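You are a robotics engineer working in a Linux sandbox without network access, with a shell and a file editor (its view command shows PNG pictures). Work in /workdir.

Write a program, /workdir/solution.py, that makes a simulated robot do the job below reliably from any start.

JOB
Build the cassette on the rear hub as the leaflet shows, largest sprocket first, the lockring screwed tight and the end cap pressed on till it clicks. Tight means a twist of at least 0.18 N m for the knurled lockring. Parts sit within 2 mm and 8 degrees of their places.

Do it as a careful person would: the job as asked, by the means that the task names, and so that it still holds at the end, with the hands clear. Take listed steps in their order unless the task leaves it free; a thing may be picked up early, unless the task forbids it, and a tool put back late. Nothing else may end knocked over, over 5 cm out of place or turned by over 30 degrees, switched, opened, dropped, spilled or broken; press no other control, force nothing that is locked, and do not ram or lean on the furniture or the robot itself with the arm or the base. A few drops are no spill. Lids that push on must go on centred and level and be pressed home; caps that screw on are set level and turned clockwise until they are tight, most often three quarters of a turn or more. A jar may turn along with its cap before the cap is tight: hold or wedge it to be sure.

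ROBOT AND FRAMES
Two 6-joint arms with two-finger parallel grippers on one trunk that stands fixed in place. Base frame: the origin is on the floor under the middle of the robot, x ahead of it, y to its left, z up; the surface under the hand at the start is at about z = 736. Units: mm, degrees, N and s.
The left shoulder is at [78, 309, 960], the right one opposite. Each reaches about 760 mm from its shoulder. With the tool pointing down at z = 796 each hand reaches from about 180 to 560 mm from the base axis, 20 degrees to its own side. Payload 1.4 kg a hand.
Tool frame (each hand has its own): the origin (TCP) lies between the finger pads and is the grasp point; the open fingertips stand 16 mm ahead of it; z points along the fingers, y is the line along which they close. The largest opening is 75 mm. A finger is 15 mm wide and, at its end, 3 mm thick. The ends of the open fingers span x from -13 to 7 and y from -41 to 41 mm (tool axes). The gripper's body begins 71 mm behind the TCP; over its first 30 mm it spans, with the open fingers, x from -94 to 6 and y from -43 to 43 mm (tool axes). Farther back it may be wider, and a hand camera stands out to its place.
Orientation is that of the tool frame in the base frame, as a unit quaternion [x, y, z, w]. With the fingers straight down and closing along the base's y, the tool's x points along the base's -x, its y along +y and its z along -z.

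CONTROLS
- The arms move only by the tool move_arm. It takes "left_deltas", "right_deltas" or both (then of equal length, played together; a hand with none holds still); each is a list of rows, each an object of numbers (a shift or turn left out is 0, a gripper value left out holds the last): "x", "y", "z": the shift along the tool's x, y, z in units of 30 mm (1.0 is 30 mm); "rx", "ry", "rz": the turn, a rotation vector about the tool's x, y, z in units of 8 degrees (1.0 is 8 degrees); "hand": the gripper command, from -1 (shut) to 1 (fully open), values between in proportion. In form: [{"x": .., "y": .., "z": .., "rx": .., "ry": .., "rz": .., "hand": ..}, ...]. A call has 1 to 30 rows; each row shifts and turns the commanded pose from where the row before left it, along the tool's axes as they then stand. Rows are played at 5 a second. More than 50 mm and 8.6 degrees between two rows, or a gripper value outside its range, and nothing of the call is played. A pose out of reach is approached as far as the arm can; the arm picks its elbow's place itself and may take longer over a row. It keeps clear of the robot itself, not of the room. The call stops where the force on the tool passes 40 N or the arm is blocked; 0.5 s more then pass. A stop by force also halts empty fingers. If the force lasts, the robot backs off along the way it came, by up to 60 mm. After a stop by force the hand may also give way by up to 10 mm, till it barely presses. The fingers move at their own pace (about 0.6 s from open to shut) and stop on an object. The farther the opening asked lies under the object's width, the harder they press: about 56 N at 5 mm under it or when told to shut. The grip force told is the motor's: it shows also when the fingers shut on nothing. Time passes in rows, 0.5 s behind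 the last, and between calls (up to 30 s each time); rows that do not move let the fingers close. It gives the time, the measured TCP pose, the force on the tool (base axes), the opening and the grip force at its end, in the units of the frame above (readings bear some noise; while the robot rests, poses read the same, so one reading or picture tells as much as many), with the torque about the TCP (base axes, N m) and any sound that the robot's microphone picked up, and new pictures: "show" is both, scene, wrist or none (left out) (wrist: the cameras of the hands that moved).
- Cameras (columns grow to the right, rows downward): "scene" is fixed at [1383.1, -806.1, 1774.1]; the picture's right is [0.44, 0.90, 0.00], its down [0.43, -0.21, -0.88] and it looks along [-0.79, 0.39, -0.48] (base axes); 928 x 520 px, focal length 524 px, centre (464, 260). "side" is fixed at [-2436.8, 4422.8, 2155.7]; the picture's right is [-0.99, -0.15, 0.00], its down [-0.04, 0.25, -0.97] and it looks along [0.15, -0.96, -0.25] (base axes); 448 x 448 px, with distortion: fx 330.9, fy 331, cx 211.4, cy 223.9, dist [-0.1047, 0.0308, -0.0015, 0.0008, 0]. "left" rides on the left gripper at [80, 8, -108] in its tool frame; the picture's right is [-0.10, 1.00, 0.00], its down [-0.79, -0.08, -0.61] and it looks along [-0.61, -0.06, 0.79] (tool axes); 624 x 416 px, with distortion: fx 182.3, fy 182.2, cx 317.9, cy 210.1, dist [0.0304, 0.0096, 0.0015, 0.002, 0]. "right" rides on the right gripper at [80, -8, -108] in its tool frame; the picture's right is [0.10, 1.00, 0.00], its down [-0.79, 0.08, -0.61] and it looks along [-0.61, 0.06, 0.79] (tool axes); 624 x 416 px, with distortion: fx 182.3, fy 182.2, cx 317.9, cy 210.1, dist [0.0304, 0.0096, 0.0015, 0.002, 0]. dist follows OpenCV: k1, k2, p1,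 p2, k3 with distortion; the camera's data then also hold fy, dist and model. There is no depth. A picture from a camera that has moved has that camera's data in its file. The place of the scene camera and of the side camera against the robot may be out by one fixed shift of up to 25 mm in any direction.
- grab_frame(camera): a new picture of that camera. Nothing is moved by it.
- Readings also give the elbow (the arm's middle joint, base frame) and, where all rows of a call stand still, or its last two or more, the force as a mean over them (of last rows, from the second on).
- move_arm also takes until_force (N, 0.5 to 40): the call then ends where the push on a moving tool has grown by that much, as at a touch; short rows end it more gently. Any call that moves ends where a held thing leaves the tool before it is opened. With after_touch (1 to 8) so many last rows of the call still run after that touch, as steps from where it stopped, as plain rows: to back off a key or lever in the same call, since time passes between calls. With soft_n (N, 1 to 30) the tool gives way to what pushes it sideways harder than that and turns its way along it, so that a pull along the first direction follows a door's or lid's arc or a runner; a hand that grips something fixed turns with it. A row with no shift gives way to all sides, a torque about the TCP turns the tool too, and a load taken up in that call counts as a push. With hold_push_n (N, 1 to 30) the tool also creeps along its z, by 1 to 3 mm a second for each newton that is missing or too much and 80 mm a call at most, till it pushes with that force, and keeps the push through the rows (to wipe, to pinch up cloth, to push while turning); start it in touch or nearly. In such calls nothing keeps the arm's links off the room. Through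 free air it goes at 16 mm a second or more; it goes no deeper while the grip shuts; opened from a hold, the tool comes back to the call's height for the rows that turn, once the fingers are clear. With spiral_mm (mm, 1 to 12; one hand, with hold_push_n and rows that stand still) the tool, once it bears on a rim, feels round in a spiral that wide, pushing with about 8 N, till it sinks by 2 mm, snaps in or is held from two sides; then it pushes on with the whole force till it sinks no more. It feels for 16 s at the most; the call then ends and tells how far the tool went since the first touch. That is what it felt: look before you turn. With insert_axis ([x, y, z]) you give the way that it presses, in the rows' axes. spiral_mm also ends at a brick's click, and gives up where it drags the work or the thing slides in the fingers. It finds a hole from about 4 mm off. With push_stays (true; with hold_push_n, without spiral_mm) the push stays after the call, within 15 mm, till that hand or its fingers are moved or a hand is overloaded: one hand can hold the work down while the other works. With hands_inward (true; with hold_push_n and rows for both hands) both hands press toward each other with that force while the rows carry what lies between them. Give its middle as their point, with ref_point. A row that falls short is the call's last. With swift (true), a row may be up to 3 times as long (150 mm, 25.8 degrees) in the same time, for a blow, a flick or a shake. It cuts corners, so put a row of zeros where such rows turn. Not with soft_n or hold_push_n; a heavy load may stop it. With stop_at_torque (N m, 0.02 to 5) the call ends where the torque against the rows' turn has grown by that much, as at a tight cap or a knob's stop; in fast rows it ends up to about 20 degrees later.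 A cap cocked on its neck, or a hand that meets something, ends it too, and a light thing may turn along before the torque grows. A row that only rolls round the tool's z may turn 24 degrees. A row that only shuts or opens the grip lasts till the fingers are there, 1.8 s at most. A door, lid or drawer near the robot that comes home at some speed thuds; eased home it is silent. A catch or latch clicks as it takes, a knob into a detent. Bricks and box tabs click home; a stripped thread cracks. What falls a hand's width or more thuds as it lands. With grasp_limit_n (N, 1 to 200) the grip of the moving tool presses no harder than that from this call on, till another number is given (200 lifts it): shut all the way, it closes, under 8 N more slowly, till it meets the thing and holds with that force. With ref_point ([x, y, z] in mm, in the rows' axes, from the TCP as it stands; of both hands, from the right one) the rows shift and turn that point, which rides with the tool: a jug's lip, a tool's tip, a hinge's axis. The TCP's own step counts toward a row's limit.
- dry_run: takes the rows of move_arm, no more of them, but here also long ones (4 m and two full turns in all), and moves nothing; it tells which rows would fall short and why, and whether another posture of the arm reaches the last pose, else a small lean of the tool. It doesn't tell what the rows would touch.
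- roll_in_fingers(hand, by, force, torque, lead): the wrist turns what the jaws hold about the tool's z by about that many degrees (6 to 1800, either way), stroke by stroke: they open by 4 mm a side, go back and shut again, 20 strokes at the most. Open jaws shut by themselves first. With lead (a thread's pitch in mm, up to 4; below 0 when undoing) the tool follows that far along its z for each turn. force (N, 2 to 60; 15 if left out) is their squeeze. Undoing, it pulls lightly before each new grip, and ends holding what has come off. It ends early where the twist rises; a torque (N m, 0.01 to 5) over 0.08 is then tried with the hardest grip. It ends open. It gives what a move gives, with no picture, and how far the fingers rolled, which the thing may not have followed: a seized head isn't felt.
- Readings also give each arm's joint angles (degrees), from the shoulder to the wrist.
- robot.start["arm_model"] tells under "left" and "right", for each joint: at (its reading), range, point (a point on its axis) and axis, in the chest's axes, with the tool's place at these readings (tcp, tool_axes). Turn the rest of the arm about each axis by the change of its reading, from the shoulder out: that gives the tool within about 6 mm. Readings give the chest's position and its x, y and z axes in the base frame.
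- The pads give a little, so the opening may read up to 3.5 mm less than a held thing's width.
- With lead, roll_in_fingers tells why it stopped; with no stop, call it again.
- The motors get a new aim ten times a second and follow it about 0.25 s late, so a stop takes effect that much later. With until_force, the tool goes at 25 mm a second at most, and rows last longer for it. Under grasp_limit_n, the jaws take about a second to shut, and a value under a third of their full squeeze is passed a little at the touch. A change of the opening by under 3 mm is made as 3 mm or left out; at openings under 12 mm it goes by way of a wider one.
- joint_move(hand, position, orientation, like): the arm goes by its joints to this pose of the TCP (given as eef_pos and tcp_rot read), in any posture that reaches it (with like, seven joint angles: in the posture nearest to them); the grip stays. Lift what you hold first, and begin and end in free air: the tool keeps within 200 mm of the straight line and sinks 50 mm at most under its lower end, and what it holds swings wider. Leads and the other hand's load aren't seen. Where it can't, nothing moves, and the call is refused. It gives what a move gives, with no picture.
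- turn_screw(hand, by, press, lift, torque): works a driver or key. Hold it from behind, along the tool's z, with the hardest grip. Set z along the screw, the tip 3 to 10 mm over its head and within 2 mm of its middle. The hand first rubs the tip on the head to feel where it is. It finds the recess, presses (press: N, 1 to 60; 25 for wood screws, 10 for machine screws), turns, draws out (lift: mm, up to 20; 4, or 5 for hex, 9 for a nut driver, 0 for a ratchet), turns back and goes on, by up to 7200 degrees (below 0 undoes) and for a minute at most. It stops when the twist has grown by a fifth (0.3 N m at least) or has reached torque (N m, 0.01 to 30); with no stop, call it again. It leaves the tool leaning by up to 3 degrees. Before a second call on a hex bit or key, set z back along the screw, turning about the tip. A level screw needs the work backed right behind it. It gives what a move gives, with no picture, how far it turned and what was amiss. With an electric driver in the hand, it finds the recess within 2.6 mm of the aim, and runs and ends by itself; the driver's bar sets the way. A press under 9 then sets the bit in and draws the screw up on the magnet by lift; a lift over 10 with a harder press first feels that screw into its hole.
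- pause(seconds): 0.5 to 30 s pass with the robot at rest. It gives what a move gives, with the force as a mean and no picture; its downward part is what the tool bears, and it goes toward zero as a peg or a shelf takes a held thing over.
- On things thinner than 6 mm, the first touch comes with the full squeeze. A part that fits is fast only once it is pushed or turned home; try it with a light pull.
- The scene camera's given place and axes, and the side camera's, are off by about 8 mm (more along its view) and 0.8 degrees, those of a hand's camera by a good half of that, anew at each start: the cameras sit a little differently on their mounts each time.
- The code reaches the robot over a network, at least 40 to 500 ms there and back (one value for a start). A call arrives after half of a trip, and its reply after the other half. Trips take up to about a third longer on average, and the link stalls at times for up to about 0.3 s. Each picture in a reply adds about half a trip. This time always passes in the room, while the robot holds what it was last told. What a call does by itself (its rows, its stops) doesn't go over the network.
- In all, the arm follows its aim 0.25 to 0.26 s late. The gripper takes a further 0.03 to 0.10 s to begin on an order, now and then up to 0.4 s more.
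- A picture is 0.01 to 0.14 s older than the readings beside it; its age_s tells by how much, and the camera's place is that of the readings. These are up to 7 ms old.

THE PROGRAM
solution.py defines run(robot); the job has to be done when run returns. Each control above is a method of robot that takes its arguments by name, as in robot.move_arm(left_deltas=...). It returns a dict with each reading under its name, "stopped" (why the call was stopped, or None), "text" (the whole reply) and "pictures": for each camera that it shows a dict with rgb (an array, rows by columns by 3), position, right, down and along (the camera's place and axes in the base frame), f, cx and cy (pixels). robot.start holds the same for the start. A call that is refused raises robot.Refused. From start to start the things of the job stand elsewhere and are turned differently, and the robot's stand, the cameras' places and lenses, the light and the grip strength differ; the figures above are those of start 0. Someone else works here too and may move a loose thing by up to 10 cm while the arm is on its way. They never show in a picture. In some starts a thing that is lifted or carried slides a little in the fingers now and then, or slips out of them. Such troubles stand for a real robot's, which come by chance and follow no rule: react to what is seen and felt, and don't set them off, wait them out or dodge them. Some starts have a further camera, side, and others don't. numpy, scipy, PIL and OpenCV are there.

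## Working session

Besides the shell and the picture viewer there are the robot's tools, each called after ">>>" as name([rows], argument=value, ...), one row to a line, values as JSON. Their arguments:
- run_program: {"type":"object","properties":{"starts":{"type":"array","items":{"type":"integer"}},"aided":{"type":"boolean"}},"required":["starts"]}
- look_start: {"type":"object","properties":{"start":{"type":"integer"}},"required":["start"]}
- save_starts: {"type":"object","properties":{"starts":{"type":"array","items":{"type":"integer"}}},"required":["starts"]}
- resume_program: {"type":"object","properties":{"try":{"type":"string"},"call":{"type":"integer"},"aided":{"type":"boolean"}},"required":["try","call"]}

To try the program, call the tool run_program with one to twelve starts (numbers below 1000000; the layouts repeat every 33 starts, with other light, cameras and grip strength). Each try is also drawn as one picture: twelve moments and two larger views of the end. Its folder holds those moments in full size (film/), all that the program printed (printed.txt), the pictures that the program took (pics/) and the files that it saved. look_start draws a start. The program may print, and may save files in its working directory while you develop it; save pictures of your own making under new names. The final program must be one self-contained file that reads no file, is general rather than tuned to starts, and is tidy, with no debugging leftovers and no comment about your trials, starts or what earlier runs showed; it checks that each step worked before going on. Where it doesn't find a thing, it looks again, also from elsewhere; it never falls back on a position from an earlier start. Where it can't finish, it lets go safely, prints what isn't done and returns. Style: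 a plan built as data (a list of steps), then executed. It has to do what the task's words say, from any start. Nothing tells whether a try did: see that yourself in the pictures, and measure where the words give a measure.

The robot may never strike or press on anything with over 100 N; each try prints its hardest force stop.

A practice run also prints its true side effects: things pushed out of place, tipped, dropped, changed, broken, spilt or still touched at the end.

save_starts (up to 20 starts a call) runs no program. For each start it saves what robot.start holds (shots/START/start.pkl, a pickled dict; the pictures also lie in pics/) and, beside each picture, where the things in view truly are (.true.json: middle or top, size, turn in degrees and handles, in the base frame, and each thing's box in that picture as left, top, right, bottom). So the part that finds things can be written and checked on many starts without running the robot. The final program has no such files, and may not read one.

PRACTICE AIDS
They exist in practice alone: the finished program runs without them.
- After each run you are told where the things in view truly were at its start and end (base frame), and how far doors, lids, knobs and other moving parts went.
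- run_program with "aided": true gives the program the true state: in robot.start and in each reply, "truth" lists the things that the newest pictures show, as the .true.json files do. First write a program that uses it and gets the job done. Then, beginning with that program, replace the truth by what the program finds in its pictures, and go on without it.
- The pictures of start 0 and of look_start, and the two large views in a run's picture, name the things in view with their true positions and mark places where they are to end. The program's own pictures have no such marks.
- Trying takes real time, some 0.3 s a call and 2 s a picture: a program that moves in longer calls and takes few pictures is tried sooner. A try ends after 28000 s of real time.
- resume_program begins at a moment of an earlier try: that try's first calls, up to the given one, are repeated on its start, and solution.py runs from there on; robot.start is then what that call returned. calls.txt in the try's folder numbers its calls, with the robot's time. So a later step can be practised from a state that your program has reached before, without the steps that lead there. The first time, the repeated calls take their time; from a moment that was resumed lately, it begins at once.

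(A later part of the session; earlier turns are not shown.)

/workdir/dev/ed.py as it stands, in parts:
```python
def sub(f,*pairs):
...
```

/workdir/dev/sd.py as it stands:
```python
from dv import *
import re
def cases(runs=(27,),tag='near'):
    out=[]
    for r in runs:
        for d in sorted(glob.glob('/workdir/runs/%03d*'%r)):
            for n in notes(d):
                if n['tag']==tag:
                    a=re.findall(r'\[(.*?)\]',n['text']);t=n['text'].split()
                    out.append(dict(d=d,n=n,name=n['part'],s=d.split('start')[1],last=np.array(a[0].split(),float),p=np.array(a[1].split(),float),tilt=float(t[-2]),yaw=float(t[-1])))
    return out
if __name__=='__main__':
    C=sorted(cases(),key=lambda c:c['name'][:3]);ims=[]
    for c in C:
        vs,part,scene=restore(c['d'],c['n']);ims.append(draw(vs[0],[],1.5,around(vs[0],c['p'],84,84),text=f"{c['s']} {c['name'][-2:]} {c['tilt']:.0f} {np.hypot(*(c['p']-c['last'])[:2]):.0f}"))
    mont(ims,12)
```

```bash
cd /workdir; head -c 29000 src/p5.py
```

```text
# ------------------------------------------------------------------- the job

TRIES = 7
OVER = 186.0        # height at which parts are brought over the axle
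CARRY = 40.0        # height at which parts are carried over the board
GOOD_PART = 0.5
GENTLE = 15
STROKE = 45.0       # the lockring is turned from this many degrees one side to as many the other
TIGHT = 0.35        # N m beyond the drag of the joints; much more would turn the stand along


class Grasp:
    """A hand's hold on a part, with the fingertips reaching by depth under the pinched line.

    The grip is the part's pose in the tool frame; yaw is how it is to be turned on the hub.
    """

    def __init__(self, arm, part, pinch, tilt, depth, yaw):
        self.arm, self.part, self.depth, self.yaw = arm, part, depth, yaw
        self.width, self.play, self.shallow = pinch.width, pinch.play, depth < 2.5
        sin, cos = np.sin(np.radians(tilt)), np.cos(np.radians(tilt))
        end = min(11, depth / (sin + 1e-6))
        slant = (depth - end * sin) / (sin + cos)
        pad = Pose(FINGERTIP - np.array([end + slant, 0, depth / cos + slant]) / 2)
        self.planned = pad @ Pose(pinch.middle, pointing(pinch.heading, tilt)).inverse()
        self.grip = self.taken = self.planned

    def at(self, place, turned=0.0):
        """The hand's pose that holds the part level at a place.  Only a small swing is made up for."""
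        swing = (self.grip - self.planned)[4]
        grip = self.grip + np.r_[0, 0, 0, 0, np.clip(swing, -5, 5) - swing, 0]
        return Pose(place, turn((self.yaw + turned) * UP)) @ grip.inverse()

    def at_hub(self, height, turned=0.0):
        return self.at(height * UP, turned)

    def arc(self, height, end):
        """Poses that turn the part about the hub's axis from where it is."""
        turned = self.turned
        return [self.at_hub(height, a) for a in np.linspace(turned, end, int(abs(end - turned) / 6) + 2)[1:]]

    @property
    def turned(self):
        return wrap((self.arm.hand @ self.grip).yaw - self.yaw)

    @property
    def height(self):
        return (self.arm.hand @ self.grip).p[2]

    @property
    def holds(self):
        return max(1, self.width - self.play - 3.7) < self.arm.gap < self.width + 1

    def close(self):
        """Squeeze the part; gently if only the very tips have it, or they would ride up on it."""
        self.arm.open(self.width - self.play - 10, grasp_limit_n=GENTLE if self.shallow else 200)


def note(*a):
    pass


class Job:
    def __init__(self, robot):
        self.robot, self.reply, self.heard = robot, robot.start, []
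        self.arms = [Arm(self, side) for side in SIGN]
        self.parts, self.board, self.built = make_parts(), make_board(), [make_hub()]
        self.scene = self.board + self.built + list(self.parts.values())
        self.top, self.carried = SHOULDER, None

    def other(self, arm):
        return self.arms[arm is self.arms[0]]

    # ---- seeing

    def survey(self, arm):
        """Find the board, from several places if need be.  The first survey calibrates the camera."""
        posts = np.array([post.pose.p + POST_TOP * UP for post in self.board[1:-2]])
        picture = arm.picture()
        axes = Rotation.from_matrix(np.array([picture[name] for name in ("right", "down", "along")]).T)
        nominal = arm.reading.inverse() @ Pose(picture["position"], axes.as_matrix())
        shots = [] if arm.mount else [(picture, arm.gap)]
        arm.belief, arm.slack, arm.covariance = np.zeros(10), np.zeros(6), None
        for x, y, heading, tilt in ((330, 240, -15, 8), (400, 200, -25, 12), (290, 300, 0, 15), (380, 330, -40, 15)):
            arm.move(Pose((x, y * arm.sign, 1000), pointing(heading * arm.sign, tilt)))
            picture = arm.picture()
            if shots:
                shots.append((picture, arm.gap))
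                arm.mount, support = fit_mount(shots, nominal)
                note("mount", arm.side, support, arm.mount - nominal)
            view = View(picture, arm.reading @ arm.mount)
            view.cover(arm.reading, arm.gap)
            best = Fit(None, 0.0)
            for view.camera in find_board(view, posts, 765):
                for doubt in (spread(6, 1.5), spread(2, 0.5)):
                    view.camera, support = fit_camera(view, self.scene, view.camera.p * [0, 0.7, 0], doubt, self.built)
                if support > best.support:
                    best = Fit(view.camera, support)
            note("survey", arm.side, view, best.support)
            if best.support > 0.56:
                arm.learn(best.pose @ arm.mount.inverse())
                arm.move(self.rest(arm))
                return
        raise Failed("the board was not found")

    def look(self, arm, unsure=()):
        """Take a picture, and find from it where the hand truly is."""
        if arm.covariance is None:
            raise Failed("the board has not been found yet")
        other = self.other(arm)
        for limit in (4, np.inf):
            hand = arm.hand
            view = View(arm.picture(), hand @ arm.mount)
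            view.cover(hand, arm.gap)
            if (view.camera.inverse()(other.hand(GRIPPER_BODY))[:, 2] > 0).any():
                view.cover(other.hand, other.gap)
            for widen in (1.3, 3, 6):
                view.camera = hand @ arm.mount
                view.camera, support = fit_camera(view, self.scene, hand.p, widen * arm.doubt(), unsure)
                if support > GOOD_SCENE:
                    break
            seen = view.camera @ arm.mount.inverse()
            note("look", arm.side, view, support, seen - hand)
            surprise = np.linalg.norm(seen.p - hand.p)
            if support > GOOD_SCENE - 0.07 * (surprise < 2.5) and surprise < limit:
                arm.learn(seen)
                return view
            self.reply = self.robot.pause(seconds=0.5)
        raise Failed("the board is not where it was")

    def find_in_hand(self, grasp):
        """Look where a held part is; it may have slid or swung between the pads."""
        arm, part = grasp.arm, grasp.part
        if not grasp.holds:
            raise Failed(f"the {part.name} slipped out of the fingers")
        part.pose = arm.hand @ grasp.grip
        views = [self.look(eye, [part]) for eye in (arm, self.other(arm))]
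        taken, (x, y, z) = arm.hand @ grasp.taken, arm.hand.R.T
        modes = np.c_[np.r_[x, 0, 0, 0], np.r_[z, 0, 0, 0], bool(part.teeth) * np.r_[0, 0, 0, UP],
                      part.flat * np.r_[np.cross(UP, np.radians(y)) * part.height / 2, y]]
        play = 0.4 if part.teeth else 0.12
        firm, swung, slid = (play, play, 1, 0), (play / 2, play / 2, 1, 6), (3.5, 3.5, 2, 6)
        cases = [(taken, firm, 0), (taken, swung, 0.02), (taken, slid, 0.06), (part.pose, swung, 0.025)]
        fits = [fit_things(views, [part], pose, modes * sizes, self.scene) for pose, sizes, _ in cases]
        best = np.argmax([found.support - surprise - 0.007 * np.linalg.norm(found.pose.p - taken.p)
                          for found, (_, _, surprise) in zip(fits, cases)])
        part.pose = fits[best].pose
        note("held", part, views, [f.support for f in fits], best, (part.pose - Pose(R=turn(part.pose.yaw * UP)))[:5],
             wrap(part.pose.yaw - 30, 60) * bool(part.teeth), "slip", arm.hand.inverse() @ part.pose - grasp.taken)
        grasp.grip = arm.hand.inverse() @ part.pose
        grasp.taken = Pose(grasp.taken.p, grasp.grip.R)
        return views

    def height_on_hub(self, part, expected):
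        """Look how high a part sits on the hub."""
        part.pose = Pose(expected * UP, turn(part.pose.yaw * UP))
        views = [self.look(arm, [part]) for arm in self.arms]
        found = fit_things(views, [part], part.pose, spread((0.3, 0.3, 2), (0.3, 0.3, bool(part.teeth))), self.scene)
        note("seated", part, views, found.support, found.pose - part.pose)
        if found.support < 0.4:
            raise Failed(f"the {part.name} is not to be seen on the hub")
        return found.pose.p[2]

    def find_hub(self):
        """The stand is loose on the board: look where it is, and keep the frame's origin on it."""
        views = [self.look(arm, self.built) for arm in self.arms]
        for places in ([HUB], itertools.product(range(-108, 109, 12), range(-108, 109, 12), [0])):
            found = best_of(fit_things(views, self.built, Pose(place), spread((4, 4, 0), (0, 0, 5)), self.scene)
                            for place in places)
            note("hub", views, found.support, found.pose)
            if found.support > GOOD_SCENE:
                break
        else:
            raise Failed("the hub was not found")
        if np.linalg.norm(found.pose - Pose()) > 2:
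            for thing in self.scene:
                if thing not in self.built:
                    thing.pose = found.pose.inverse() @ thing.pose
            for part in self.parts.values():
                part.post = found.pose.inverse()(part.post)
            for arm in self.arms:
                arm.reframe(found.pose)

    def viewpoint(self, place, aside):
        """The arm and the pose that give the steepest close view of a place, from one side."""
        options = []
        for arm, share, back, height, tilt in itertools.product(
                self.arms, (1, 0.5), (-30, 0, 40, 80, 120), (85, 120, 160, 200), range(-5, 46, 5)):
            heading = arm.heading_to(place) + share * aside
            pose = Pose(place + polar(-back, heading, height), pointing(heading, tilt))
            sight = place - pose(arm.mount.p)
            if arm.sign * place[1] > -40 and 0.22 < -unit(sight) @ pose.R[:, 0] < 0.7:
                options.append(((1 + share) * sight[2] / (sight @ sight), arm, pose))
        for _, arm, pose in sorted(options, key=lambda option: option[0]):
            if min(arm.margin(pose), self.room(pose, FULL_GAP), self.apart(arm, pose)) > 15:
                return arm, pose
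        arm = self.arms[int(place[1] < 0)]
        return arm, self.rest(arm)

    def look_for(self, part, place, guess):
        """Look at a place from two sides, and fit the part in whatever pose it shows."""
        views = []
        for aside in (-28, 28):
            arm, pose = self.viewpoint(place, aside)
            self.travel(arm, pose, FULL_GAP)
            views.append(self.look(arm, [part]))
            self.travel(arm, self.rest(arm))
        guesses = [guess]
        if np.hypot(*place[:2]) < 15 and place[2] > SHOULDER - 5:
            guesses += [Pose(height * UP) for height in np.arange(self.top, AXLE_TOP, 6)]
            guesses += [Pose(137 * UP, turn(polar(28, angle))) for angle in range(0, 360, 60)]
        else:
            taken = np.array([other.pose.p for other in self.parts.values() if other is not part])
            guesses += likely_poses(views, part, place, taken)
        fits = [fit_stray(views, part, guess, self.scene) for guess in guesses]
        # On its post a part's edges lie too near those of the post to count as evidence.
        if np.linalg.norm(part.post - place) < 120:
            on_post = fit_things(views, [part], Pose(part.post, guess.R), spread((1, 1, 0), (0, 0, 10)), self.scene)
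            if on_post.support > GOOD_PART + 0.05:
                fits.append(on_post)
        found = best_of(fits)
        # A sprocket's teeth fit in many ways, its notches in only one of them.
        turns = [found.pose @ Pose(R=turn(angle * UP)) for angle in np.arange(0, 359, 360 / max(part.teeth, 1))]
        found = Fit(best_of(fit_things(views, [part], pose, spread(0.3, 0.5), self.scene) for pose in turns).pose, found.support)
        note("stray", part, views, place, sorted(round(f.support, 2) for f in fits)[-4:], found.pose.p, found.pose.lean)
        return found

    def locate(self, part):
        """Find a part again: first round where it was last, then all over the board."""
        last, best = part.pose, Fit(None, 0.0)
        places = [last.p * [1, 1, 0], (self.top + 15) * UP]
        places += [np.array([x, y, 0.0]) for x in (-85, 75) for y in (-270, -110, 110, 270)]
        for count, place in enumerate(sorted(places, key=lambda place: np.linalg.norm(place - last.p))):
            found = self.look_for(part, place, last)
            if found.support > 0.4:
                best = best_of([best, self.look_for(part, found.pose.p, found.pose)])
            if best.support > 0.56 - 0.01 * count:
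                part.pose = best.pose
                return
        raise Failed(f"the {part.name} was not found")

    # ---- planning

    def rest(self, arm, aside=215):
        for x in range(-110, 0, 15):
            place = np.array([x, aside * arm.sign, 200])
            pose = Pose(place, pointing(0.6 * arm.heading_to(place), 25))
            if arm.margin(pose) > 35:
                break
        return pose

    def room(self, hand, gap):
        """How far the gripper stays from the hub, its stand and the board."""
        centres, radii = gripper_balls(hand, gap)
        hub = np.maximum(np.hypot(*centres[:, :2].T) - 36, centres[:, 2] - AXLE_TOP)
        stand = np.linalg.norm(np.maximum(abs(centres) - STAND[2], 0), axis=1)
        return (np.minimum(np.minimum(hub, stand), centres[:, 2] + 5) - radii).min()

    def apart(self, arm, hand):
        """How much farther a hand stays from the other one than the robot demands."""
        other = self.other(arm)
        return distance_to(gripper_balls(other.hand, other.gap), hand, arm.gap) - 22

    def finger_room(self, hand, grasp):
        """How far the fingers' ends stay from the stand, the board, the posts and the other parts as they close."""
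        ends = hand(np.concatenate(both_fingers(FINGER_END, grasp.width + 2) + both_fingers(FINGER_END, grasp.width + 10)))
        discs = [(part.post, 19, 3) for part in self.parts.values() if part.flat or part is not grasp.part]
        discs += [(part.pose.p, part.radius, part.height) for part in self.parts.values()
                  if part not in self.built + [grasp.part]]
        apart = [np.maximum(np.hypot(*(ends - centre)[:, :2].T) - radius, ends[:, 2] - centre[2] - height)
                 for centre, radius, height in discs]
        return min(np.min(apart), (abs(ends) - STAND[2]).max(1).min(), ends[:, 2].min() - min(0, grasp.part.pose.p[2]) + 3)

    def plan_grasp(self, part, depth, place, pinches):
        """The most upright grasp that reaches both the part and the place to which it is to go."""
        options = []
        for arm, tilt, pinch in itertools.product(self.arms, range(0, 61, 5), pinches):
            axes, to_place = part.pose.R @ turn(pinch.heading * UP), arm.heading_to(place)
            off = wrap(bearing(axes[:, 0]) - arm.heading_to(part.pose.p))
            if abs(off) < 100 and min(arm.sign * part.pose.p[1], arm.sign * place[1]) > -60:
                keyed = part.teeth and not place[:2].any()
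                for yaw in np.arange(RIB_YAW, 360, RIB_PITCH) if keyed else [to_place - pinch.heading]:
                    cost = abs(tilt - min(15, 5 * depth)) + (off / 9) ** 2 + (wrap(pinch.heading + yaw - to_place) / 5) ** 2
                    cost += (50 * axes[2, 1]) ** 2 + 5 * pinch.play * np.sign(depth - 2)
                    options.append((cost, arm, pinch, tilt, yaw))
        options.sort(key=lambda option: option[0])
        upright = [option for option in options if option[3] <= 45]
        for demand, (_, arm, pinch, tilt, yaw) in [*itertools.product((1, 0.3), upright), *itertools.product([0.2], options)]:
            grasp = Grasp(arm, part, pinch, tilt, depth, yaw)
            pick, put = part.pose @ grasp.grip.inverse(), grasp.at(place)
            if ((part.near(HUB, 15) or self.room(pick, pinch.width + 10) > 18 * demand - 8)
                    and arm.margin(put) > 25 * demand and self.finger_room(pick, grasp) > demand
                    and min(map(arm.margin, (pick, pick.raised(45), put.raised(45)))) > 12 * demand):
                note("grasp", part.name, arm.side, "tilt", tilt)
                return grasp
        raise OutOfReach(f"no way to take the {part.name}")

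    def plan_turning(self, part):
        """The most upright grasp with which a whole stroke can be turned at the hub."""
        for tilt, arm in itertools.product(range(15, 56, 5), self.arms):
            grasp = Grasp(arm, part, part.pinches()[0], tilt, 3.5, arm.heading_to(HUB) + 9)
            if min(arm.margin(grasp.at_hub(self.top + 14, turned)) for turned in (-STROKE - 18, STROKE)) > 12:
                note("grasp", part.name, arm.side, "tilt", tilt)
                return grasp
        raise Failed(f"no way to turn the {part.name}")

    def route(self, grasp, start, goal):
        """Hand poses that carry a part from one pose to another: low, and round the other parts."""
        if start.p[2] > goal.p[2]:
            return self.route(grasp, goal, start)[::-1]
        grid = itertools.product((-120, -95, -55, -5, 40, 90), grasp.arm.sign * np.arange(-25, 250, 45), [CARRY])
        ways = np.array([[start.p, via, stage, (*stage[:2], goal.p[2]), goal.p]
                         for via, stage in itertools.product(grid, repeat=2)])
        legs = np.diff(ways, axis=1)
        points = ways[:, :-1] + np.linspace(0.05, 0.95, 10)[:, None, None, None] * legs
        risk = np.ones(points.shape[:-1])
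        below = [(self.built[0], 62, 2)] + [(post, 19, 0.5) for post in self.board[1:]]
        below += [(part, part.radius, 3) for part in self.parts.values() if part not in self.built + [grasp.part]]
        for thing, radius, weight in below:
            apart = np.linalg.norm((points - thing.pose.p)[..., :2], axis=-1) - radius - grasp.part.radius
            risk += weight * np.clip(0.5 - apart / 16, 0, 1)
        risk *= points[..., 2] * np.linalg.norm(legs, axis=-1)
        turns = [turn(share * (goal - start)[3:]) @ start.R for share in (0, 0.5, 1, 1, 1)]

        def clearance(hand):
            return min(self.room(hand, grasp.width), grasp.arm.margin(hand), 9)
        least = min(clearance(pose @ grasp.grip.inverse()) for pose in (start, goal))
        for leeway, way in itertools.product((1, 9), ways[np.argsort(risk.sum((0, 2)))]):
            hands = [Pose(p, R) @ grasp.grip.inverse() for p, R in zip(way, turns)]
            if all(clearance(hand) > least - leeway for hand in along(hands)):
                note("route", way[1:3, :2])
                return hands
        raise Failed(f"no way to carry the {grasp.part.name}")

    def route_to(self, grasp, place):
        """The route from over where a part is to over a place."""
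        start, goal = (np.r_[p[:2], max(CARRY, p[2] + 20) if p[2] < 90 else OVER] for p in (grasp.part.pose.p, place))
        return self.route(grasp, Pose(start, grasp.part.pose.R), grasp.at(goal) @ grasp.grip)

    def watch(self, eye, way, gap):
        """Bring a hand's camera to where it sees the hub's top from the side of the working hand."""
        target, best = FREEHUB_TOP * UP, (np.inf, None)
        balls = [np.concatenate(column) for column in zip(*(gripper_balls(hand, gap) for hand in along(way)))]
        first = bearing(-way[-1].R[:, 0])
        options = itertools.product(range(20, 91, 10), (160, 180, 210, 240), (30, 42), (10, 20, 30, 40))
        for azimuth, distance, aside, tilt in options:
            cost = distance / abs(np.sin(np.radians(azimuth * eye.sign + first))) + tilt / 2 - aside / 2
            if cost >= best[0]:
                continue
            axes = pointing((aside - azimuth) * eye.sign, tilt)
            camera = target - polar(0.93 * distance, -azimuth * eye.sign, -0.37 * distance)
            pose = Pose(camera - axes @ eye.mount.p, axes)
            if distance_to(balls, pose, 20) > 24 and self.room(pose, 20) > 25 and eye.margin(pose) > 12:
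                best = (cost, pose, azimuth, distance, aside, tilt)
        note("watch", best[0], best[2:])
        self.travel(eye, best[1] or self.rest(eye), 20)

    # ---- handling

    def travel(self, arm, goal, gap=None):
        """Move an empty hand: straight, or over or round the hub where that is in the way."""
        def corners(pose):
            high = pose.raised(max(0, 195 - pose.p[2]))
            aside = pose + np.array([0, 100 * arm.sign, 30, 0, 0, 0])
            return [high] if np.hypot(*pose.p[:2]) < 50 else [pose, high, aside]

        def trouble(way):
            return sum(0.1 - min(0, self.room(pose, widest) - 8, arm.margin(pose), self.apart(arm, pose))
                       for pose in along(way))
        widest = max(arm.gap, gap or 0)
        ways = [(arm.hand, a, b, goal) for a in corners(arm.hand) for b in corners(goal)]
        arm.move(*min(ways, key=trouble)[1:], gap=gap)

    def make_way(self, arm):
        other = self.other(arm)
        self.travel(other, self.rest(other, 300))

    def take_hold(self, grasp):
        """Close the fingers on a part.  If it lies flat on a surface, their tips go down on that."""
        arm, part, gap, depth = grasp.arm, grasp.part, grasp.width + 10, grasp.depth
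        self.travel(arm, (part.pose @ grasp.grip.inverse()).raised(45), gap)
        view = self.look(arm, [part])
        found = fit_things([view], [part], part.pose, spread((1, 1, 0), (0, 0, 2 * bool(part.teeth))), self.scene)
        note("onpost", part, [view], found.support, found.pose - part.pose)
        if found.support < GOOD_PART:
            raise Failed(f"the {part.name} is not where it was")
        part.pose = found.pose
        pick, press = part.pose @ grasp.grip.inverse(), 4 * grasp.shallow
        arm.move(pick.raised(depth + 6), step=15)
        self.look(arm)
        arm.settle(pick.raised(depth + 6), (0.7, 0.7, 1.5), 3)
        for _ in range(4):
            arm.move(pick.raised(press), step=4)
            arm.settle(pick.raised(press), 0.9)
            if press:
                arm.push(Pose(pick.p - press * (UP + 0.4 * np.cross(pick.R[:, 1], UP)), pick.R), step=2)
            grasp.close()
            self.look(arm)
            off = arm.hand.p - pick.p
            note("closed", arm.gap, grasp.width, arm.read("grip_force"), arm.hand - pick)
            if grasp.holds and np.linalg.norm(off) < 1 + depth / 4 + press:
                grasp.grip = arm.hand.inverse() @ part.pose
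                grasp.grip.p[1] = grasp.planned.p[1]
                self.carried, grasp.taken = grasp, grasp.grip
                return
            arm.open(gap)
        raise Failed(f"the {part.name} could not be gripped")

    def carry(self, grasp, route):
        grasp.arm.move(grasp.arm.hand.raised(10))
        grasp.arm.move(*route, step=30)

    def fetch(self, part, depth):
        """Bring a part over the axle, with the fingertips that deep under the line of the grip."""
        grasp = self.plan_grasp(part, depth, FREEHUB_TOP * UP, part.pinches())
        route = self.route_to(grasp, FREEHUB_TOP * UP)
        self.travel(grasp.arm, self.rest(grasp.arm))
        self.watch(self.other(grasp.arm), route + [route[-1].raised(-70)], grasp.width + 10)
        self.take_hold(grasp)
        self.carry(grasp, route)
        views = self.find_in_hand(grasp)
        hub = fit_things(views, self.built, Pose(), spread((1, 1, 0), 0), self.scene)
        note("hubseen", hub.support, hub.pose.p)
        if hub.support < 0.4 or np.linalg.norm(hub.pose.p) > 2:
            raise Failed("the hub is not where it was")
        return grasp

    def put_back(self, grasp):
        """Lay a held part on its post."""
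        arm, part = grasp.arm, grasp.part
        grasp.yaw += max(range(-60, 61, 15), key=lambda a: min(25, arm.margin(grasp.at(part.post, a))) - abs(a) / 20)
        self.carry(grasp, self.route_to(grasp, part.post))
        for height in (16, 5 if part.flat else 12):
            self.find_in_hand(grasp)
            arm.settle(grasp.at(part.post + height * UP), (0.5, 0.5, 1.5))
        arm.push(grasp.at(part.post), step=2)
        self.let_go(grasp, 40)

    def draw_out(self, part):
        """Hook the shut fingertips into a part's bore and draw it off whatever it lies on."""
        tip = part.pose.p - (0.5 + part.pose.lean / 6) * UP
        away = 40 * unit((part.pose.R[:, 2] + unit(tip) / 5) * [1, 1, 0])
        options = []
        for arm, aside, lean, toward in itertools.product(self.arms, range(-90, 91, 30), (20, 35, 50), range(0, 360, 45)):
            axes = turn(polar(lean, toward)) @ pointing(arm.heading_to(tip) + aside, 0)
            lowest = min(FINGER_END @ axes.T, key=lambda point: point[2])
            hook, end = Pose(tip - lowest, axes), Pose(tip - lowest + away, axes)
            margin = min(map(arm.margin, (hook, hook.raised(35), end, end.raised(35))))
            room = min(self.room(hook, 0), self.room(hook.raised(35), 0)) + 5
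            options.append((min(margin, room, 60 + arm.sign * tip[1], 15) - lean / 10, arm, hook, end))
        clearance, arm, hook, end = max(options, key=lambda option: option[0])
        note("drawn", arm.side, clearance, hook.lean)
        if clearance > -5:
            self.make_way(arm)
            self.travel(arm, end.raised(35), 0)
            self.look(arm, [part])
            arm.move(hook.raised(30))
            arm.settle(hook.raised(15), 1.5)
            arm.push(hook, end, step=4, until_force=12)
            arm.move(arm.hand.raised(35))

    def tidy(self, part):
        """Pick up a flat part that has gone astray, and lay it on the nearest free post."""
        free = [other.post for other in self.built[1:] + [part]]
        part.post = min(free, key=lambda post: np.linalg.norm(post - part.pose.p))
        depth, pinches = 4, part.pinches()
        if not part.near(HUB, 15):
            lift = part.radius * np.sin(np.radians(part.pose.lean)) if part.pose.lean > 5 else 0
            depth, pinches = min(depth, part.height / 2 + lift), pinches + part.wall_pinches()
        grasp = self.plan_grasp(part, depth, part.post, pinches)
        self.make_way(grasp.arm)
        self.take_hold(grasp)
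        self.put_back(grasp)

    def start_on_shaft(self, grasp, mouth, low, offset):
        """Try to get a held part onto the shaft that it meets at the height mouth.

        The offset varies what is seen least well: a sprocket's turn, or a ring's distance.
        """
        arm, part = grasp.arm, grasp.part
        arm.move(grasp.at_hub(mouth + 4), step=15)
        for _ in range(3):
            arm.settle(grasp.at_hub(mouth + 3), (0.5, 0.5, 2), 4)
            self.find_in_hand(grasp)
            if np.hypot(*part.pose.p[:2]) < 0.8 and abs(grasp.turned) < 1:
                break
        aside = np.r_[arm.hand.R[:, 1], 0, 0, 0]
        ahead, around = np.r_[np.cross(aside[:3], UP), 0, 0, 0], np.r_[0, 0, 0, UP]
        wanted = offset * (3 * around if part.teeth else ahead)
        loops = [2 * np.cos(a) * ahead + np.sin(a) * aside + 2 * np.sin(1.5 * a) * around for a in np.arange(2, 14)]
        nudge = -0.5 * ahead
        for attempt, wiggle in enumerate(([], [], loops)):
            middle = grasp.at_hub(low - 1) + (wanted + nudge)
            arm.push(*[middle + twist for twist in wiggle], middle, step=1.5)
            self.find_in_hand(grasp)
            note("entry", attempt, part.pose.p, part.pose.lean, low)
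            highest = grasp.height + 17 * np.sin(np.radians(part.pose.lean))
            if highest < max(mouth - 1.8, low + 0.8) and part.near(HUB, 2 + abs(offset)):
                return True
            # A hand that is held up gives way forward as well.
            nudge = 0.5 * (wanted - (part.pose - Pose())) * [1, 1, 0, 0, 0, 0] - 0.4 * (grasp.height - low) * ahead
        return False

    def thread(self, grasp, mouth, release):
        """Put a held part on the shaft, and bring it down to the height release."""
        low = max(release, mouth - 4)
        for offset in (0, 0, -1, 1, -2):
            if self.start_on_shaft(grasp, mouth, low, offset):
                goal = grasp.arm.hand.raised(release - grasp.height)
                if release == low or not grasp.arm.push(goal, step=4, until_force=15) or grasp.height < low - 5:
                    return
        raise Failed(f"the {grasp.part.name} does not go on")

    def let_go(self, grasp, rise):
        grasp.arm.open(grasp.width + 10)
        if self.carried:
            self.carried, grasp.part.pose = None, grasp.arm.hand @ grasp.grip
        grasp.arm.move(grasp.arm.hand.raised(rise))

    def regrip(self, grasp):
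        """Swing back and take the lockring anew, with the fingertips clear of the teeth under it."""
        arm, part = grasp.arm, grasp.part
        arm.move(*grasp.arc(self.top + 9, STROKE))
        part.pose.p[2] = self.height_on_hub(part, part.pose.p[2])
        low, high = self.top + 2.6, part.pose.p[2] + part.height - 1.8
        goal = grasp.at_hub(0, STROKE)
        goal = goal.raised((low + high) / 2 - goal(FINGERTIP)[2])
        for _ in range(5):
            arm.move(goal, step=2)
            arm.settle(goal, (1.5, 1.5, (high - low) / 3))
```

```bash
cd /workdir; tail -c +29001 src/p5.py; cat dev/build.py dev/tail.py dev/ed.py
```

```text
            grasp.close()
            note("regrip", low, arm.hand(FINGERTIP)[2], high)
            if grasp.holds and low < arm.hand(FINGERTIP)[2] < high:
                return
            self.let_go(grasp, 4)
        raise Failed("the lockring could not be gripped")

    def twist(self, grasp, drag):
        """Turn the lockring by one stroke; tell whether it got tight.  Free strokes add to drag."""
        arm, height = grasp.arm, grasp.height
        path = grasp.arc(height - 1.5, -STROKE) + [grasp.at_hub(height + 1, -STROKE)]
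        if not arm.push(*path, stop_at_torque=0.25):
            drag.append(arm.read("moment")[2])
            return False
        twists = []
        for turned in grasp.turned - np.arange(3, 19, 3):
            arm.push(grasp.at_hub(height + 1, turned))
            twists.append(arm.read("moment")[2] - np.median(drag))
            if sum(twist > TIGHT for twist in twists) == 2:
                break
        note("twists", twists, np.median(drag))
        return sorted(twists)[-2] > 0.7 * TIGHT

    # ---- the steps of the plan

    def stack(self, part):
        if not (part.near(HUB, 3) and part.pose.p[2] < self.top + 1.5):
            if not part.near(part.post, 6) or part.pose.lean > 10:
                self.tidy(part)
                self.locate(part)
            grasp = self.fetch(part, np.clip(FREEHUB_TOP - self.top + part.height / 2 - 2.5, 3.5, 7))
            fingertips = -grasp.grip.inverse()(FINGERTIP)[2]
            self.thread(grasp, FREEHUB_TOP, self.top + max(0, fingertips - 3 * bool(part.teeth)))
            self.let_go(grasp, OVER - grasp.height)
        if self.height_on_hub(part, self.top) > self.top + 1.5:
            raise Failed(f"the {part.name} did not go all the way down")
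        self.built.append(part)
        self.top += part.height

    def screw_on(self, part):
        if not part.near(HUB, 3):
            grasp = self.fetch(part, 3.5)
            self.thread(grasp, AXLE_TOP + 5, self.top + 4)
            self.let_go(grasp, OVER - grasp.height)
        grasp, drag = self.plan_turning(part), [0.1]
        self.withdraw()
        grasp.arm.move(grasp.at_hub(AXLE_TOP + 12), gap=grasp.width + 10)
        self.look(grasp.arm)
        grasp.arm.move(grasp.at_hub(self.top + 14), step=10)
        for _ in range(25):
            self.regrip(grasp)
            tight = self.twist(grasp, drag)
            grasp.arm.open(grasp.width + 10)
            if tight:
                break
        self.withdraw()
        self.find_hub()
        if self.height_on_hub(part, self.top) > self.top + 1.7 or not tight:
            raise Failed("the lockring is not tight on the sprockets")
        self.built.append(part)

    def press_on(self, part):
        if part.near(HUB, 3):
            grasp = self.plan_grasp(part, 6, part.pose.p, part.pinches())
            self.take_hold(grasp)
        else:
            grasp, self.heard = self.fetch(part, 6), []
            self.thread(grasp, AXLE_TOP, CAP_SEAT + 2)
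        arm, lean = grasp.arm, np.zeros(6)
        for depth in range(3, 60, 4):
            goal = grasp.at_hub(CAP_SEAT - depth)
            stopped = arm.push(goal + lean, step=2)
            lean[3:] += 0.4 * (goal - arm.hand)[3:]
            clicked = any("snap" in sound or "click" in sound for sound in self.heard)
            if clicked or stopped or arm.read("ft_force")[2] > 34:
                break
        arm.push(grasp.at_hub(CAP_SEAT), step=6)
        self.let_go(grasp, 30)
        if self.height_on_hub(part, CAP_SEAT) > CAP_SEAT + 2 or not clicked:
            raise Failed("the end cap did not click home")
        self.built.append(part)

    # ---- carrying out the plan

    def withdraw(self):
        """Put down what is held, and take both hands clear of the work."""
        grasp = self.carried
        if grasp:
            grasp.part.pose = grasp.arm.hand @ grasp.grip
            if grasp.holds and not (grasp.part.near(HUB, 3) and grasp.height < self.top + 5):
                self.put_back(grasp)
            else:
                self.let_go(grasp, 5)
        for arm in sorted(self.arms, key=lambda arm: np.hypot(*arm.hand.p[:2])):
            if arm.read("grip_force") > 5:
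                arm.open(arm.gap + 12)
            if arm.hand.p[2] < 60:
                arm.move(arm.hand.raised(45))
            self.travel(arm, self.rest(arm))

    def take_stock(self, part):
        """Find out afresh how things stand."""
        if all(arm.covariance is not None for arm in self.arms):
            self.withdraw()
        for arm in self.arms:
            try:
                self.look(arm, self.built + [part])
            except Failed:
                self.survey(arm)
        self.find_hub()

    def attempt(self, step, again):
        part = self.parts[step.part]
        if again or step is PLAN[0]:
            self.take_stock(part)
        if again:
            self.locate(part)
        try:
            getattr(self, step.action)(part)
        except OutOfReach:
            if again and not part.near(HUB, 15):
                self.draw_out(part)
            raise

    def do(self, step):
        for count in range(TRIES):
            try:
                return self.attempt(step, again=count > 0)
            except (Failed, self.robot.Refused) as trouble:
                print(f"{step.part}, attempt {count + 1}: {trouble}")
                note("!!", trouble)
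        raise Failed(f"the {step.part} could not be fitted")


def run(robot):
    job = Job(robot)
    try:
        for step in PLAN:
            job.do(step)
    except Failed as trouble:
        missing = [step.part for step in PLAN if job.parts[step.part] not in job.built]
        print(f"Stopped: {trouble}.  Not done: {', '.join(missing)}.")
    else:
        print("The cassette is built, the lockring is tight and the end cap has clicked on.")
    for _ in range(TRIES):
        try:
            return job.withdraw()
        except (Failed, robot.Refused) as trouble:
            print(f"Clearing the hands: {trouble}")
import sys,glob
src=''.join(open(f).read() for f in sorted(glob.glob('/workdir/src/p[0-9].py')))
a=sys.argv[1:]
if a[:1]!=['final']:
    first,last=(int(a[0]),int(a[1])) if a else (0,16)
    state=glob.glob(f'/workdir/runs/{a[2]}/state{first}.pkl')[0] if len(a)>2 else None
    src+=open('/workdir/dev/tail.py').read()+f'FIRST,LAST,STATE={first},{last},{state!r}\n'
    for f in a[3:]: src+=open(f).read()
open('/workdir/solution.py','w').write(src); compile(src,'s','exec')


# ======================= development tail
import pickle as _pk, os as _os, time as _time, traceback as _tb
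cv2.setNumThreads(1)
np.set_printoptions(precision=2, suppress=True, linewidth=250)
class _Dev:
    log = None; n = 0; calls = 0; truth = None; job = None
def _fmt(x):
    if isinstance(x, View): return '#%d' % x.id
    if isinstance(x, Part): return x.name
    if isinstance(x, Pose): return str(x - Pose())
    if isinstance(x, (float, np.floating)): return '%.2f' % x
    if isinstance(x, (list, tuple)): return '(' + ','.join(_fmt(y) for y in x) + ')'
    if isinstance(x, np.ndarray): return '[' + ' '.join('%.1f' % y for y in x.ravel()) + ']'
    return str(x)
def _w(s):
    with open('log.txt', 'a') as f: f.write(s + '\n')
def note(*a):
    extra = ''
    if a[0] in ('seated', 'press', 'hub') and _Dev.truth and _Dev.job.top > 141:
        extra = ' ' + ' '.join('%s%s/%d/%d' % (t['name'][:4], [int(x) for x in t['centre']], t['yaw'], t['tilt']) for t in _Dev.truth if t['centre'][2] > 850 and t['name'][:4] in ('elev', 'knur', 'axle')).replace(', ', ',')
    _w(' '.join(_fmt(x) for x in a) + extra)
    views = [x for x in a if isinstance(x, View)] + [y for x in a if isinstance(x, list) for y in x if isinstance(y, View)]
    job = _Dev.job
    if views and job:
        part = next((x.name for x in a if isinstance(x, Part)), None)
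        rec = dict(tag=a[0], text=' '.join(_fmt(x) for x in a), part=part, views=[(v.id, v.camera.p, v.camera.R, np.packbits(v.covered)) for v in views],
                   poses={n: (p.pose.p, p.pose.R) for n, p in job.parts.items()}, truth=_Dev.truth, board=(job.board[0].pose.p, job.board[0].pose.R),
                   hands={r.side: (r.hand.p, r.hand.R, r.gap) for r in job.arms})
        with open('notes.pkl', 'ab') as f: _pk.dump(rec, f)
_vinit = View.__init__
def _vi(self, picture, camera):
    _vinit(self, picture, camera); self.id = picture.get('id', -1)
View.__init__ = _vi
_jinit = Job.__init__
def _ji(self, robot):
    _jinit(self, robot); _Dev.job = self
Job.__init__ = _ji
class _Robot:
    def __init__(s, r): s.r = r; s.start = r.start; s.Refused = r.Refused
    def __getattr__(s, name):
        def call(**k):
            o = getattr(s.r, name)(**k); _Dev.calls += 1
            for c, p in (o.get('pictures') or {}).items():
                p['id'] = _Dev.n; _os.makedirs('raw', exist_ok=True)
                _pk.dump({**p, 'rgb': cv2.imencode('.png', p['rgb'])[1], 'cam': c}, open('raw/%d.pkl' % _Dev.n, 'wb')); _Dev.n += 1
                _Dev.truth = o.get('truth')
            if name != 'grab_frame':
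                h = 'left' if 'left_deltas' in k or k.get('hand') == 'left' else 'right'; rows = k.get(h + '_deltas', [])
                extra = [l for l in o['text'].split('\n') if not l.startswith(('left_', 'right_', 'time', 'chest', 'left joints', 'right joints')) and l.strip()]
                _w('   c%d t%.0f %s %dr %s p%s F%s M%s g%.1f/%.0f %s %s' % (_Dev.calls, o['time'], h[0], len(rows), {a: b for a, b in k.items() if 'deltas' not in a} or '',
                   _fmt(np.array(o[h + '_eef_pos'])), _fmt(np.array(o[h + '_ft_force'])), o[h + '_moment'], o[h + '_finger_gap'], o[h + '_grip_force'], o['stopped'] or '', ' '.join(extra)[:300]))
            return o
        return call
def _save(job, k):
    _pk.dump(dict(calls=_Dev.calls, top=job.top, board=(job.board[0].pose.p, job.board[0].pose.R), poses={n: (p.pose.p, p.pose.R) for n, p in job.parts.items()}, posts={n: p.post for n, p in job.parts.items()},
                  arms=[(a.belief, a.slack, a.covariance, a.mount.p, a.mount.R) for a in job.arms]), open('state%d.pkl' % k, 'wb'))
    _w('== step %d %s after call %d cpu %.0f' % (k, PLAN0[k].part if k < 16 else '', _Dev.calls, _time.process_time()))
def _load(job, path):
    d = _pk.load(open(path, 'rb')); job.top = d['top']; _Dev.calls = d['calls']
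    for n, v in d['poses'].items(): job.parts[n].pose = Pose(*v)
    for n, v in d.get('posts', {}).items(): job.parts[n].post = v
    job.built += [job.parts[s.part] for s in PLAN0[:FIRST]]
    for t in job.board: t.pose = Pose(*d.get('board', ())) @ t.pose
    if 'board' not in d:
        job.top = SHOULDER
        for p in job.built[1:]: p.pose.p[2] = job.top; job.top += p.height
    for a, v in zip(job.arms, d['arms']): a.belief, a.slack, a.covariance = v[:3]; a.mount = Pose(*v[3:])
PLAN0 = list(PLAN)
def _wrapstep(name):
    f = getattr(Job, name)
    def g(self, part):
        k = [s.part for s in PLAN0].index(part.name)
        if not _os.path.exists('state%d.pkl' % k): _save(self, k)
        try: return f(self, part)
        except Exception as e:
            _w('!! %r' % e + ('' if isinstance(e, Failed) else _tb.format_exc())); raise
    setattr(Job, name, g)
for _n in ('stack', 'screw_on', 'press_on'): _wrapstep(_n)
_run = run
def run(robot):
    PLAN[:] = PLAN0[FIRST:LAST]
    if STATE:
        _sv = Job.survey
        def sv(self, arm):
            if arm is self.arms[1]: _load(self, STATE); Job.survey = _sv
        Job.survey = sv
    try: _run(_Robot(robot))
    except Exception as e:
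        _w('!!! %r' % e + ('' if isinstance(e, Failed) else _tb.format_exc()))
        _save(_Dev.job, 99); _snap(_Dev.job)
def _snap(job):
    try:
        for a in job.arms:
            if a.hand.p[2] < 215 and (a.read('grip_force') < 5 or a.gap < 5): a.move(a.hand.raised(215 - a.hand.p[2]))
        for a in job.arms:
            if a.read('grip_force') > 5 and a.gap > 5: continue
            a.move(job.rest(a)); job.look(a)
            for y in (110, 260):
                a.move(Pose((-10, y * a.sign, 190 if y < 150 else 120), pointing(0, 10))); job.look(a)
            a.move(job.rest(a))
    except Exception as e: _w('snap %r' % e)
def sub(f,*pairs):
    f='/workdir/src/'+f+'.py' if '/' not in f else f; s=open(f).read()
    for a,b in zip(pairs[::2],pairs[1::2]):
        if isinstance(a,tuple):
            i=s.index(a[0]); j=s.index(a[1],i+1) if a[1] else len(s); s=s[:i]+b+s[j:]
        else:
            assert s.count(a)==1,(s.count(a),a); s=s.replace(a,b)
    open(f,'w').write(s)
```

```bash
cd /workdir/dev; cat fp.py; cat x_floor.py; cat x_drop.py x_slip.py; cat t27.py; ls ../runs
```

```text
import sys,glob,re
for d in sorted(glob.glob('/workdir/runs/%03d_*'%int(sys.argv[1]))):
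    L=open(d+'/log.txt').read().split('\n');loc=None;g=None;out=''
    for i,l in enumerate(L):
        if l.startswith('located'): loc=l
        if l.startswith('grasp'):
            if out: print(out)
            out=''
            z=float(re.search(r'\[(.*?)\]',loc).group(1).split()[2]) if loc else 12
            g=l if z<5 else None
            if g: out=d[-8:]+' '+l[6:]+' '+re.search(r'\[(.*?)\]',loc).group(0)+re.findall(r'\[.*?\]',loc)[-1]
            loc=None
        if l.startswith('closed') and g:
            c=[x for x in L[i-6:i] if x.startswith('   c')]
            w=l.split();out+='\n      %s Fz %s %s'%('OK ' if abs(float(w[1])-float(w[2]))<3.7 else 'no ',re.search(r'F\[(.*?)\]',c[-2]).group(1).split()[2],l[7:])
    if out: print(out)

def _run(robot):
    global GENTLE
    job=Job(robot);job.take_stock(job.parts['sprocket 17'])
    for name in ('sprocket 17','sprocket 14','sprocket 11'):
        part=job.parts[name];home=part.post.copy();part.post=np.array([0,120,6.])
        g=job.plan_grasp(part,4,part.post,part.pinches());job.take_hold(g);job.put_back(g);part.post=home;part.pose=Pose(part.pose.p*[1,1,0],turn(part.pose.yaw*UP))
        for GENTLE,wall in itertools.product((10,18,30),(0,1)):
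            for rep in range(2):
                try:
                    v=job.look(g.arm,[part]);f=fit_things([v],[part],part.pose,spread((3,3,0),(0,0,6)),job.scene)
                    if f.support>.55: part.pose=f.pose
                    else: job.locate(part);part.pose=Pose(part.pose.p*[1,1,0],turn(part.pose.yaw*UP))
                    note('TEST',name,GENTLE,wall,part.pose.p)
                    g=job.plan_grasp(part,part.height/2,home,part.wall_pinches() if wall else part.pinches())
                    job.take_hold(g);g.arm.move(g.arm.hand.raised(15));note('LIFT',g.holds)
                    goal=Pose([0,120,4],part.pose.R)@g.grip.inverse();g.arm.move(goal.raised(10),goal,step=10);job.let_go(g,45)
                    part.pose=Pose(part.pose.p*[1,1,0],turn(part.pose.yaw*UP))
                except Failed as e:
                    note('!!',e);job.carried=None;g.arm.open(g.width+10);g.arm.move(g.arm.hand.raised(45))
        GENTLE=18
        for _ in range(3):
            try: job.locate(part);job.tidy(part);break
            except Failed as e: note('!!',e);job.withdraw()

_NM={'thick':'thick spacer','seven':'sprocket 17','sixte':'sprocket 16','fifte':'sprocket 15','fourt':'sprocket 14','thirt':'sprocket 13','twelv':'sprocket 12','eleve':'sprocket 11','knurl':'lockring','axle ':'end cap'}
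def _frame(job):
    T=[t for t in job.robot.start['truth'] if t['name'][:5] in _NM];P=make_parts()
    a=np.array([P[_NM[t['name'][:5]]].post for t in T]);b=np.array([t['centre'] for t in T]);ac=a-a.mean(0);bc=b-b.mean(0)
    R=turn([0,0,np.degrees(np.arctan2((ac[:,0]*bc[:,1]-ac[:,1]*bc[:,0]).sum(),(ac*bc)[:,:2].sum()))]);o=b.mean(0)-R@a.mean(0)
    o[2]=np.mean([t['centre'][2]-12.9 for t in T if 'sprocket' in t['name']]);return Pose(o,R)
def _where(job,part,taken=()):
    F=_frame(job).inverse();T=[]
    for cam in ('left','right','scene'):
        T+=job.robot.r.grab_frame(camera=cam)['truth'];_Dev.calls+=1
        c=[t for t in T if _NM.get(t['name'][:5],'thin')==('thin' if part.name[:4]=='thin' else part.name)]
        if part.name[:4]=='thin':
            oth=[o.pose.p for o in job.parts.values() if o is not part and o.name[:4]=='thin']
            c=[t for t in c if min(np.linalg.norm(F(t['centre'])-1.5*UP-p) for p in oth)>3.3]
        if c: return F(c[0]['centre'])-part.height/2*UP,c[0]['tilt'],c[0]['yaw']-_frame(job).yaw
    return None,None,None

_carry=Job.carry
def _cy(job,g,route):
    arm=g.arm
    if g.part.name in job.dropped or (route[-1]@g.grip).p[2]<150 or job.rs.random()>P_SLIP(g.part):
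        return _carry(job,g,route)
    job.dropped.append(g.part.name);arm.move(arm.hand.raised(10));path=[arm.aim]
    for pose in route: path+=between(path[-1],arm.reading_for(pose)+arm.trim,30,7)
    k=PICK(job.rs,len(path));rows=[]
    for pose in path[1:k+3][:30]:
        tw=(arm.aim.inverse()@pose-Pose())/[30,30,30,8,8,8];rows.append(dict(zip(("x","y","z","rx","ry","rz"),tw.tolist())));arm.aim=pose
    rows[min(k,len(rows)-1)]['hand']=1
    job.reply=job.robot.move_arm(**{arm.side+'_deltas':rows});arm.aim=arm.reading if job.reply['stopped'] or 'out of reach' in job.reply['text'] else arm.aim;job.reply=job.robot.pause(seconds=2)
    note('drop',g.part,k,len(path),*_where(job,g.part));raise Failed('dropped')
Job.carry=_cy
_loc=Job.locate
def _lc(job,part):
    try: _loc(job,part)
    finally: note('located',part,part.pose.p,part.pose.lean,'true',*_where(job,part))
Job.locate=_lc
def _run(robot):
    global print
    print=lambda *a: None
    job=Job(robot);job.dropped=[];job.rs=np.random.default_rng(SEED+int(robot.start['right_eef_pos'][0]*10))
    for step in PLAN:
        try: job.do(step);note('done',step.part)
        except Failed as e: note('GAVEUP',step.part);job.take_stock(job.parts[step.part])
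    job.withdraw()
from sd import *
import kin,dv
class R: pass
log=[];dv.note=lambda *a: log.append(a)
def one(x):
    s,n,p,Rm,sup=x
    r=R();r.start=pickle.load(open(f'/workdir/shots/0/start.pkl','rb'));job=Job(r);o,_,y=kin.board(int(s))
    for a in job.arms: a.belief[:4]=(*o,y);a.mount=readpose(r.start,a.side).inverse()@picpose(r.start["pictures"][a.side])
    part=job.parts[n];part.pose=Pose(p,Rm)
    for st in PLAN:
        if st.part==n: break
        q=job.parts[st.part];q.pose=Pose(job.top*UP);job.top+=q.height*q.flat;job.built.append(q)
    def th(g): job.g=g;job.pick=part.pose@g.grip.inverse()
    job.take_hold=th;job.travel=lambda *a:None
    class Done(Exception): pass
    def carry(g,r): raise Done
    job.carry=carry;t=time.time()
    try:
        if part.flat: job.tidy(part)
        else: th(job.plan_grasp(part,3.5,FREEHUB_TOP*UP,part.pinches()));job.route_to(job.g,FREEHUB_TOP*UP);raise Done
    except Done:
        k=job.pick;return f"{s} {n[:1]}{n[-2:]} l{part.pose.lean:.0f} {job.g.arm.side[0]}{log[-2][4] if log[-1][0]=='route' else ''} r{np.degrees(np.arcsin(k.R[2,1])):.0f} {time.time()-t:.0f}s" if part.pose.lean>5 or time.time()-t>3 else f"{log[-2][4]}"
    except Failed as e:
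        job.look=lambda *a:None;Arm.settle=Arm.push=Arm.move=lambda *a,**k:None;log.append(0);job.draw_out(part)
        return f"{log[-1]} {s} {n} {p.round()} l{part.pose.lean:.0f} {bearing(Rm[:,2]):.0f} FAIL {str(e)[10:15]} {time.time()-t:.0f}s"
from multiprocessing import Pool
print(*Pool(2).map(one,pickle.load(open('/tmp/poses.pkl','rb'))),sep=' | ')
003_start5
004_start5
005_start27
005_start31
006_start5
007_start4
008_start31
009_start0
009_start4
010_start0
011_start1
011_start12
011_start2
011_start3
012_start1
013_start1
014_start1
015_start1
016_start1
016_start12
016_start3
017_start46
018_start18
018_start23
018_start25
018_start26
018_start39
018_start42
018_start46
018_start48
018_start57
018_start61
018_start63
018_start7
019_start39
020_start23
020_start39
020_start48
020_start57
021_start39
021_start48
021_start57
022_start25
022_start48
022_start57
026_start13
026_start21
026_start23
026_start26
026_start30
026_start35
026_start39
026_start46
026_start48
026_start57
026_start61
026_start89
027_start0
027_start13
027_start18
027_start21
027_start23
027_start39
027_start48
027_start57
027_start7
027_start89
028_start0
028_start21
028_start35
028_start48
028_start7
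028_start89
029_start0
029_start21
029_start35
029_start46
029_start7
029_start89
030_start21
030_start46
031_start13
031_start24
031_start39
032_start13
032_start89
```

```bash
cd /workdir/dev; python fp.py 032 | cut -c1-200 | head -80
```

```text
(no output)
```

```bash
cd /workdir; cp -r src src_v5; cd dev; cat > /tmp/e1.py <<'E'
from ed import sub
sub('p5',
"GENTLE = 15\n", "GENTLE = 30         # N of squeeze where only the very tips of the fingers hold\n",
"cost = abs(tilt - min(15, 5 * depth)) + (off / 9) ** 2", "cost = abs(tilt - (15 if depth > 3 else 20)) + (off / 9) ** 2",
"5 * pinch.play * np.sign(depth - 2)", "5 * pinch.play",
"if grasp.holds and np.linalg.norm(off) < 1 + depth / 4 + press:", "if grasp.holds and (grasp.shallow or np.linalg.norm(off) < 1 + depth / 4):",
)
E
PYTHONPATH=. python /tmp/e1.py; cat dv.py | head -30; OMP_NUM_THREADS=1 timeout 550 python t27.py | tr '|' '\n' | grep FAIL
```

```text
import sys,pickle,time,json,glob,os
for f in sorted(glob.glob('/workdir/src/p[0-9].py')): exec(compile(open(f).read(),f,'exec'))
np.set_printoptions(precision=2,suppress=True,linewidth=200)
def draw(view,sets,sc=3,crop=(0,0,624,416),g=.7,text='',mask=False):
    rgb=view.rgb.copy()
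    if mask: rgb[view.covered>0,1]//=2
    rgb=np.pad(rgb[::-1,::-1,::-1],((200,200),(200,200),(0,0)))
    im=rgb[crop[1]+200:crop[3]+200,crop[0]+200:crop[2]+200]
    im=cv2.resize(im,None,fx=sc,fy=sc,interpolation=cv2.INTER_CUBIC); im=(255*(im/255.)**g).astype(np.uint8)
    for P,col in sets:
        for u in ((np.array([623,415])-view.project(P[:,:3])-crop[:2]+.5)*sc-.5):
            if np.abs(u).max()<5000: cv2.circle(im,(int(u[0]*8),int(u[1]*8)),6,col,-1,cv2.LINE_AA,3)
    cv2.putText(im,text,(3,14),0,.5,(0,255,255))
    return im
def around(view,p,w,h):
    u=np.clip(np.array([623,415])-view.project(np.array(p,float)),0,[623,415]).astype(int); return (u[0]-w//2,u[1]-h//2,u[0]+w//2,u[1]+h//2)
def mont(ims,cols,out='/workdir/v/a.png'):
    ims=list(ims)
    while len(ims)%cols: ims.append(ims[0]*0)
    cv2.imwrite(out,np.vstack([np.hstack(ims[i:i+cols]) for i in range(0,len(ims),cols)]))
def trueboard(s):
    import kin
    o,R,y=kin.board(s); return Pose(o,R)
def picpose(p): return Pose(p['position'],Rotation.from_matrix(np.array([p['right'],p['down'],p['along']]).T).as_matrix())
def readpose(r,h): return Pose(r[h+'_eef_pos'],Rotation.from_quat(r[h+'_tcp_rot']).as_matrix())
def rundir(r): return sorted(glob.glob(f'/workdir/runs/{r}' if 'start' in r else '/workdir/runs/%03d_start%s'%(int(r.split(':')[0]),(r+':*').split(':')[1])))[0]
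def notes(d):
    f=open(d+'/notes.pkl','rb');out=[]
    try:
        while 1: out.append(pickle.load(f))
 ('drawn', 'right', 13.0, np.float64(20.000000000000032)) 48 end cap [-54. -75.  10.] l84 45 FAIL take  0s 
 ('drawn', 'left', 13.0, np.float64(20.00000000000001)) 13 sprocket 16 [ 1. 78. 13.] l21 89 FAIL take  0s 
 ('drawn', 'left', 13.0, np.float64(20.00000000000001)) 39 sprocket 16 [59. 42. 13.] l22 -1 FAIL take  1s 
 ('drawn', 'right', 13.0, np.float64(20.00000000000001)) 21 thin spacer 6 [ 18. -49.  20.] l0 100 FAIL take  0s 
 ('drawn', 'right', 13.0, np.float64(20.00000000000001)) 48 thin spacer 5 [   5. -100.    9.] l46 21 FAIL take  1s 
 ('drawn', 'right', np.float64(-16.14055106158301), np.float64(20.00000000000001)) 89 thin spacer 6 [ -0.   1. 132.] l48 169 FAIL carry 7s 
 ('drawn', 'left', np.float64(12.35498868044894), np.float64(20.00000000000001)) 39 thin spacer 2 [-68.  21.   0.] l0 0 FAIL take  0s 
 ('drawn', 'right', np.float64(11.07229310449), np.float64(34.999999999999986)) 39 thin spacer 2 [ 19. -46.  20.] l0 0 FAIL take  0s 
 ('drawn', 'left', np.float64(-3.0848259973905883), np.float64(50.000000000000014)) 24 thin spacer 2 [66.  0.  0.] l0 0 FAIL take  0s
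```

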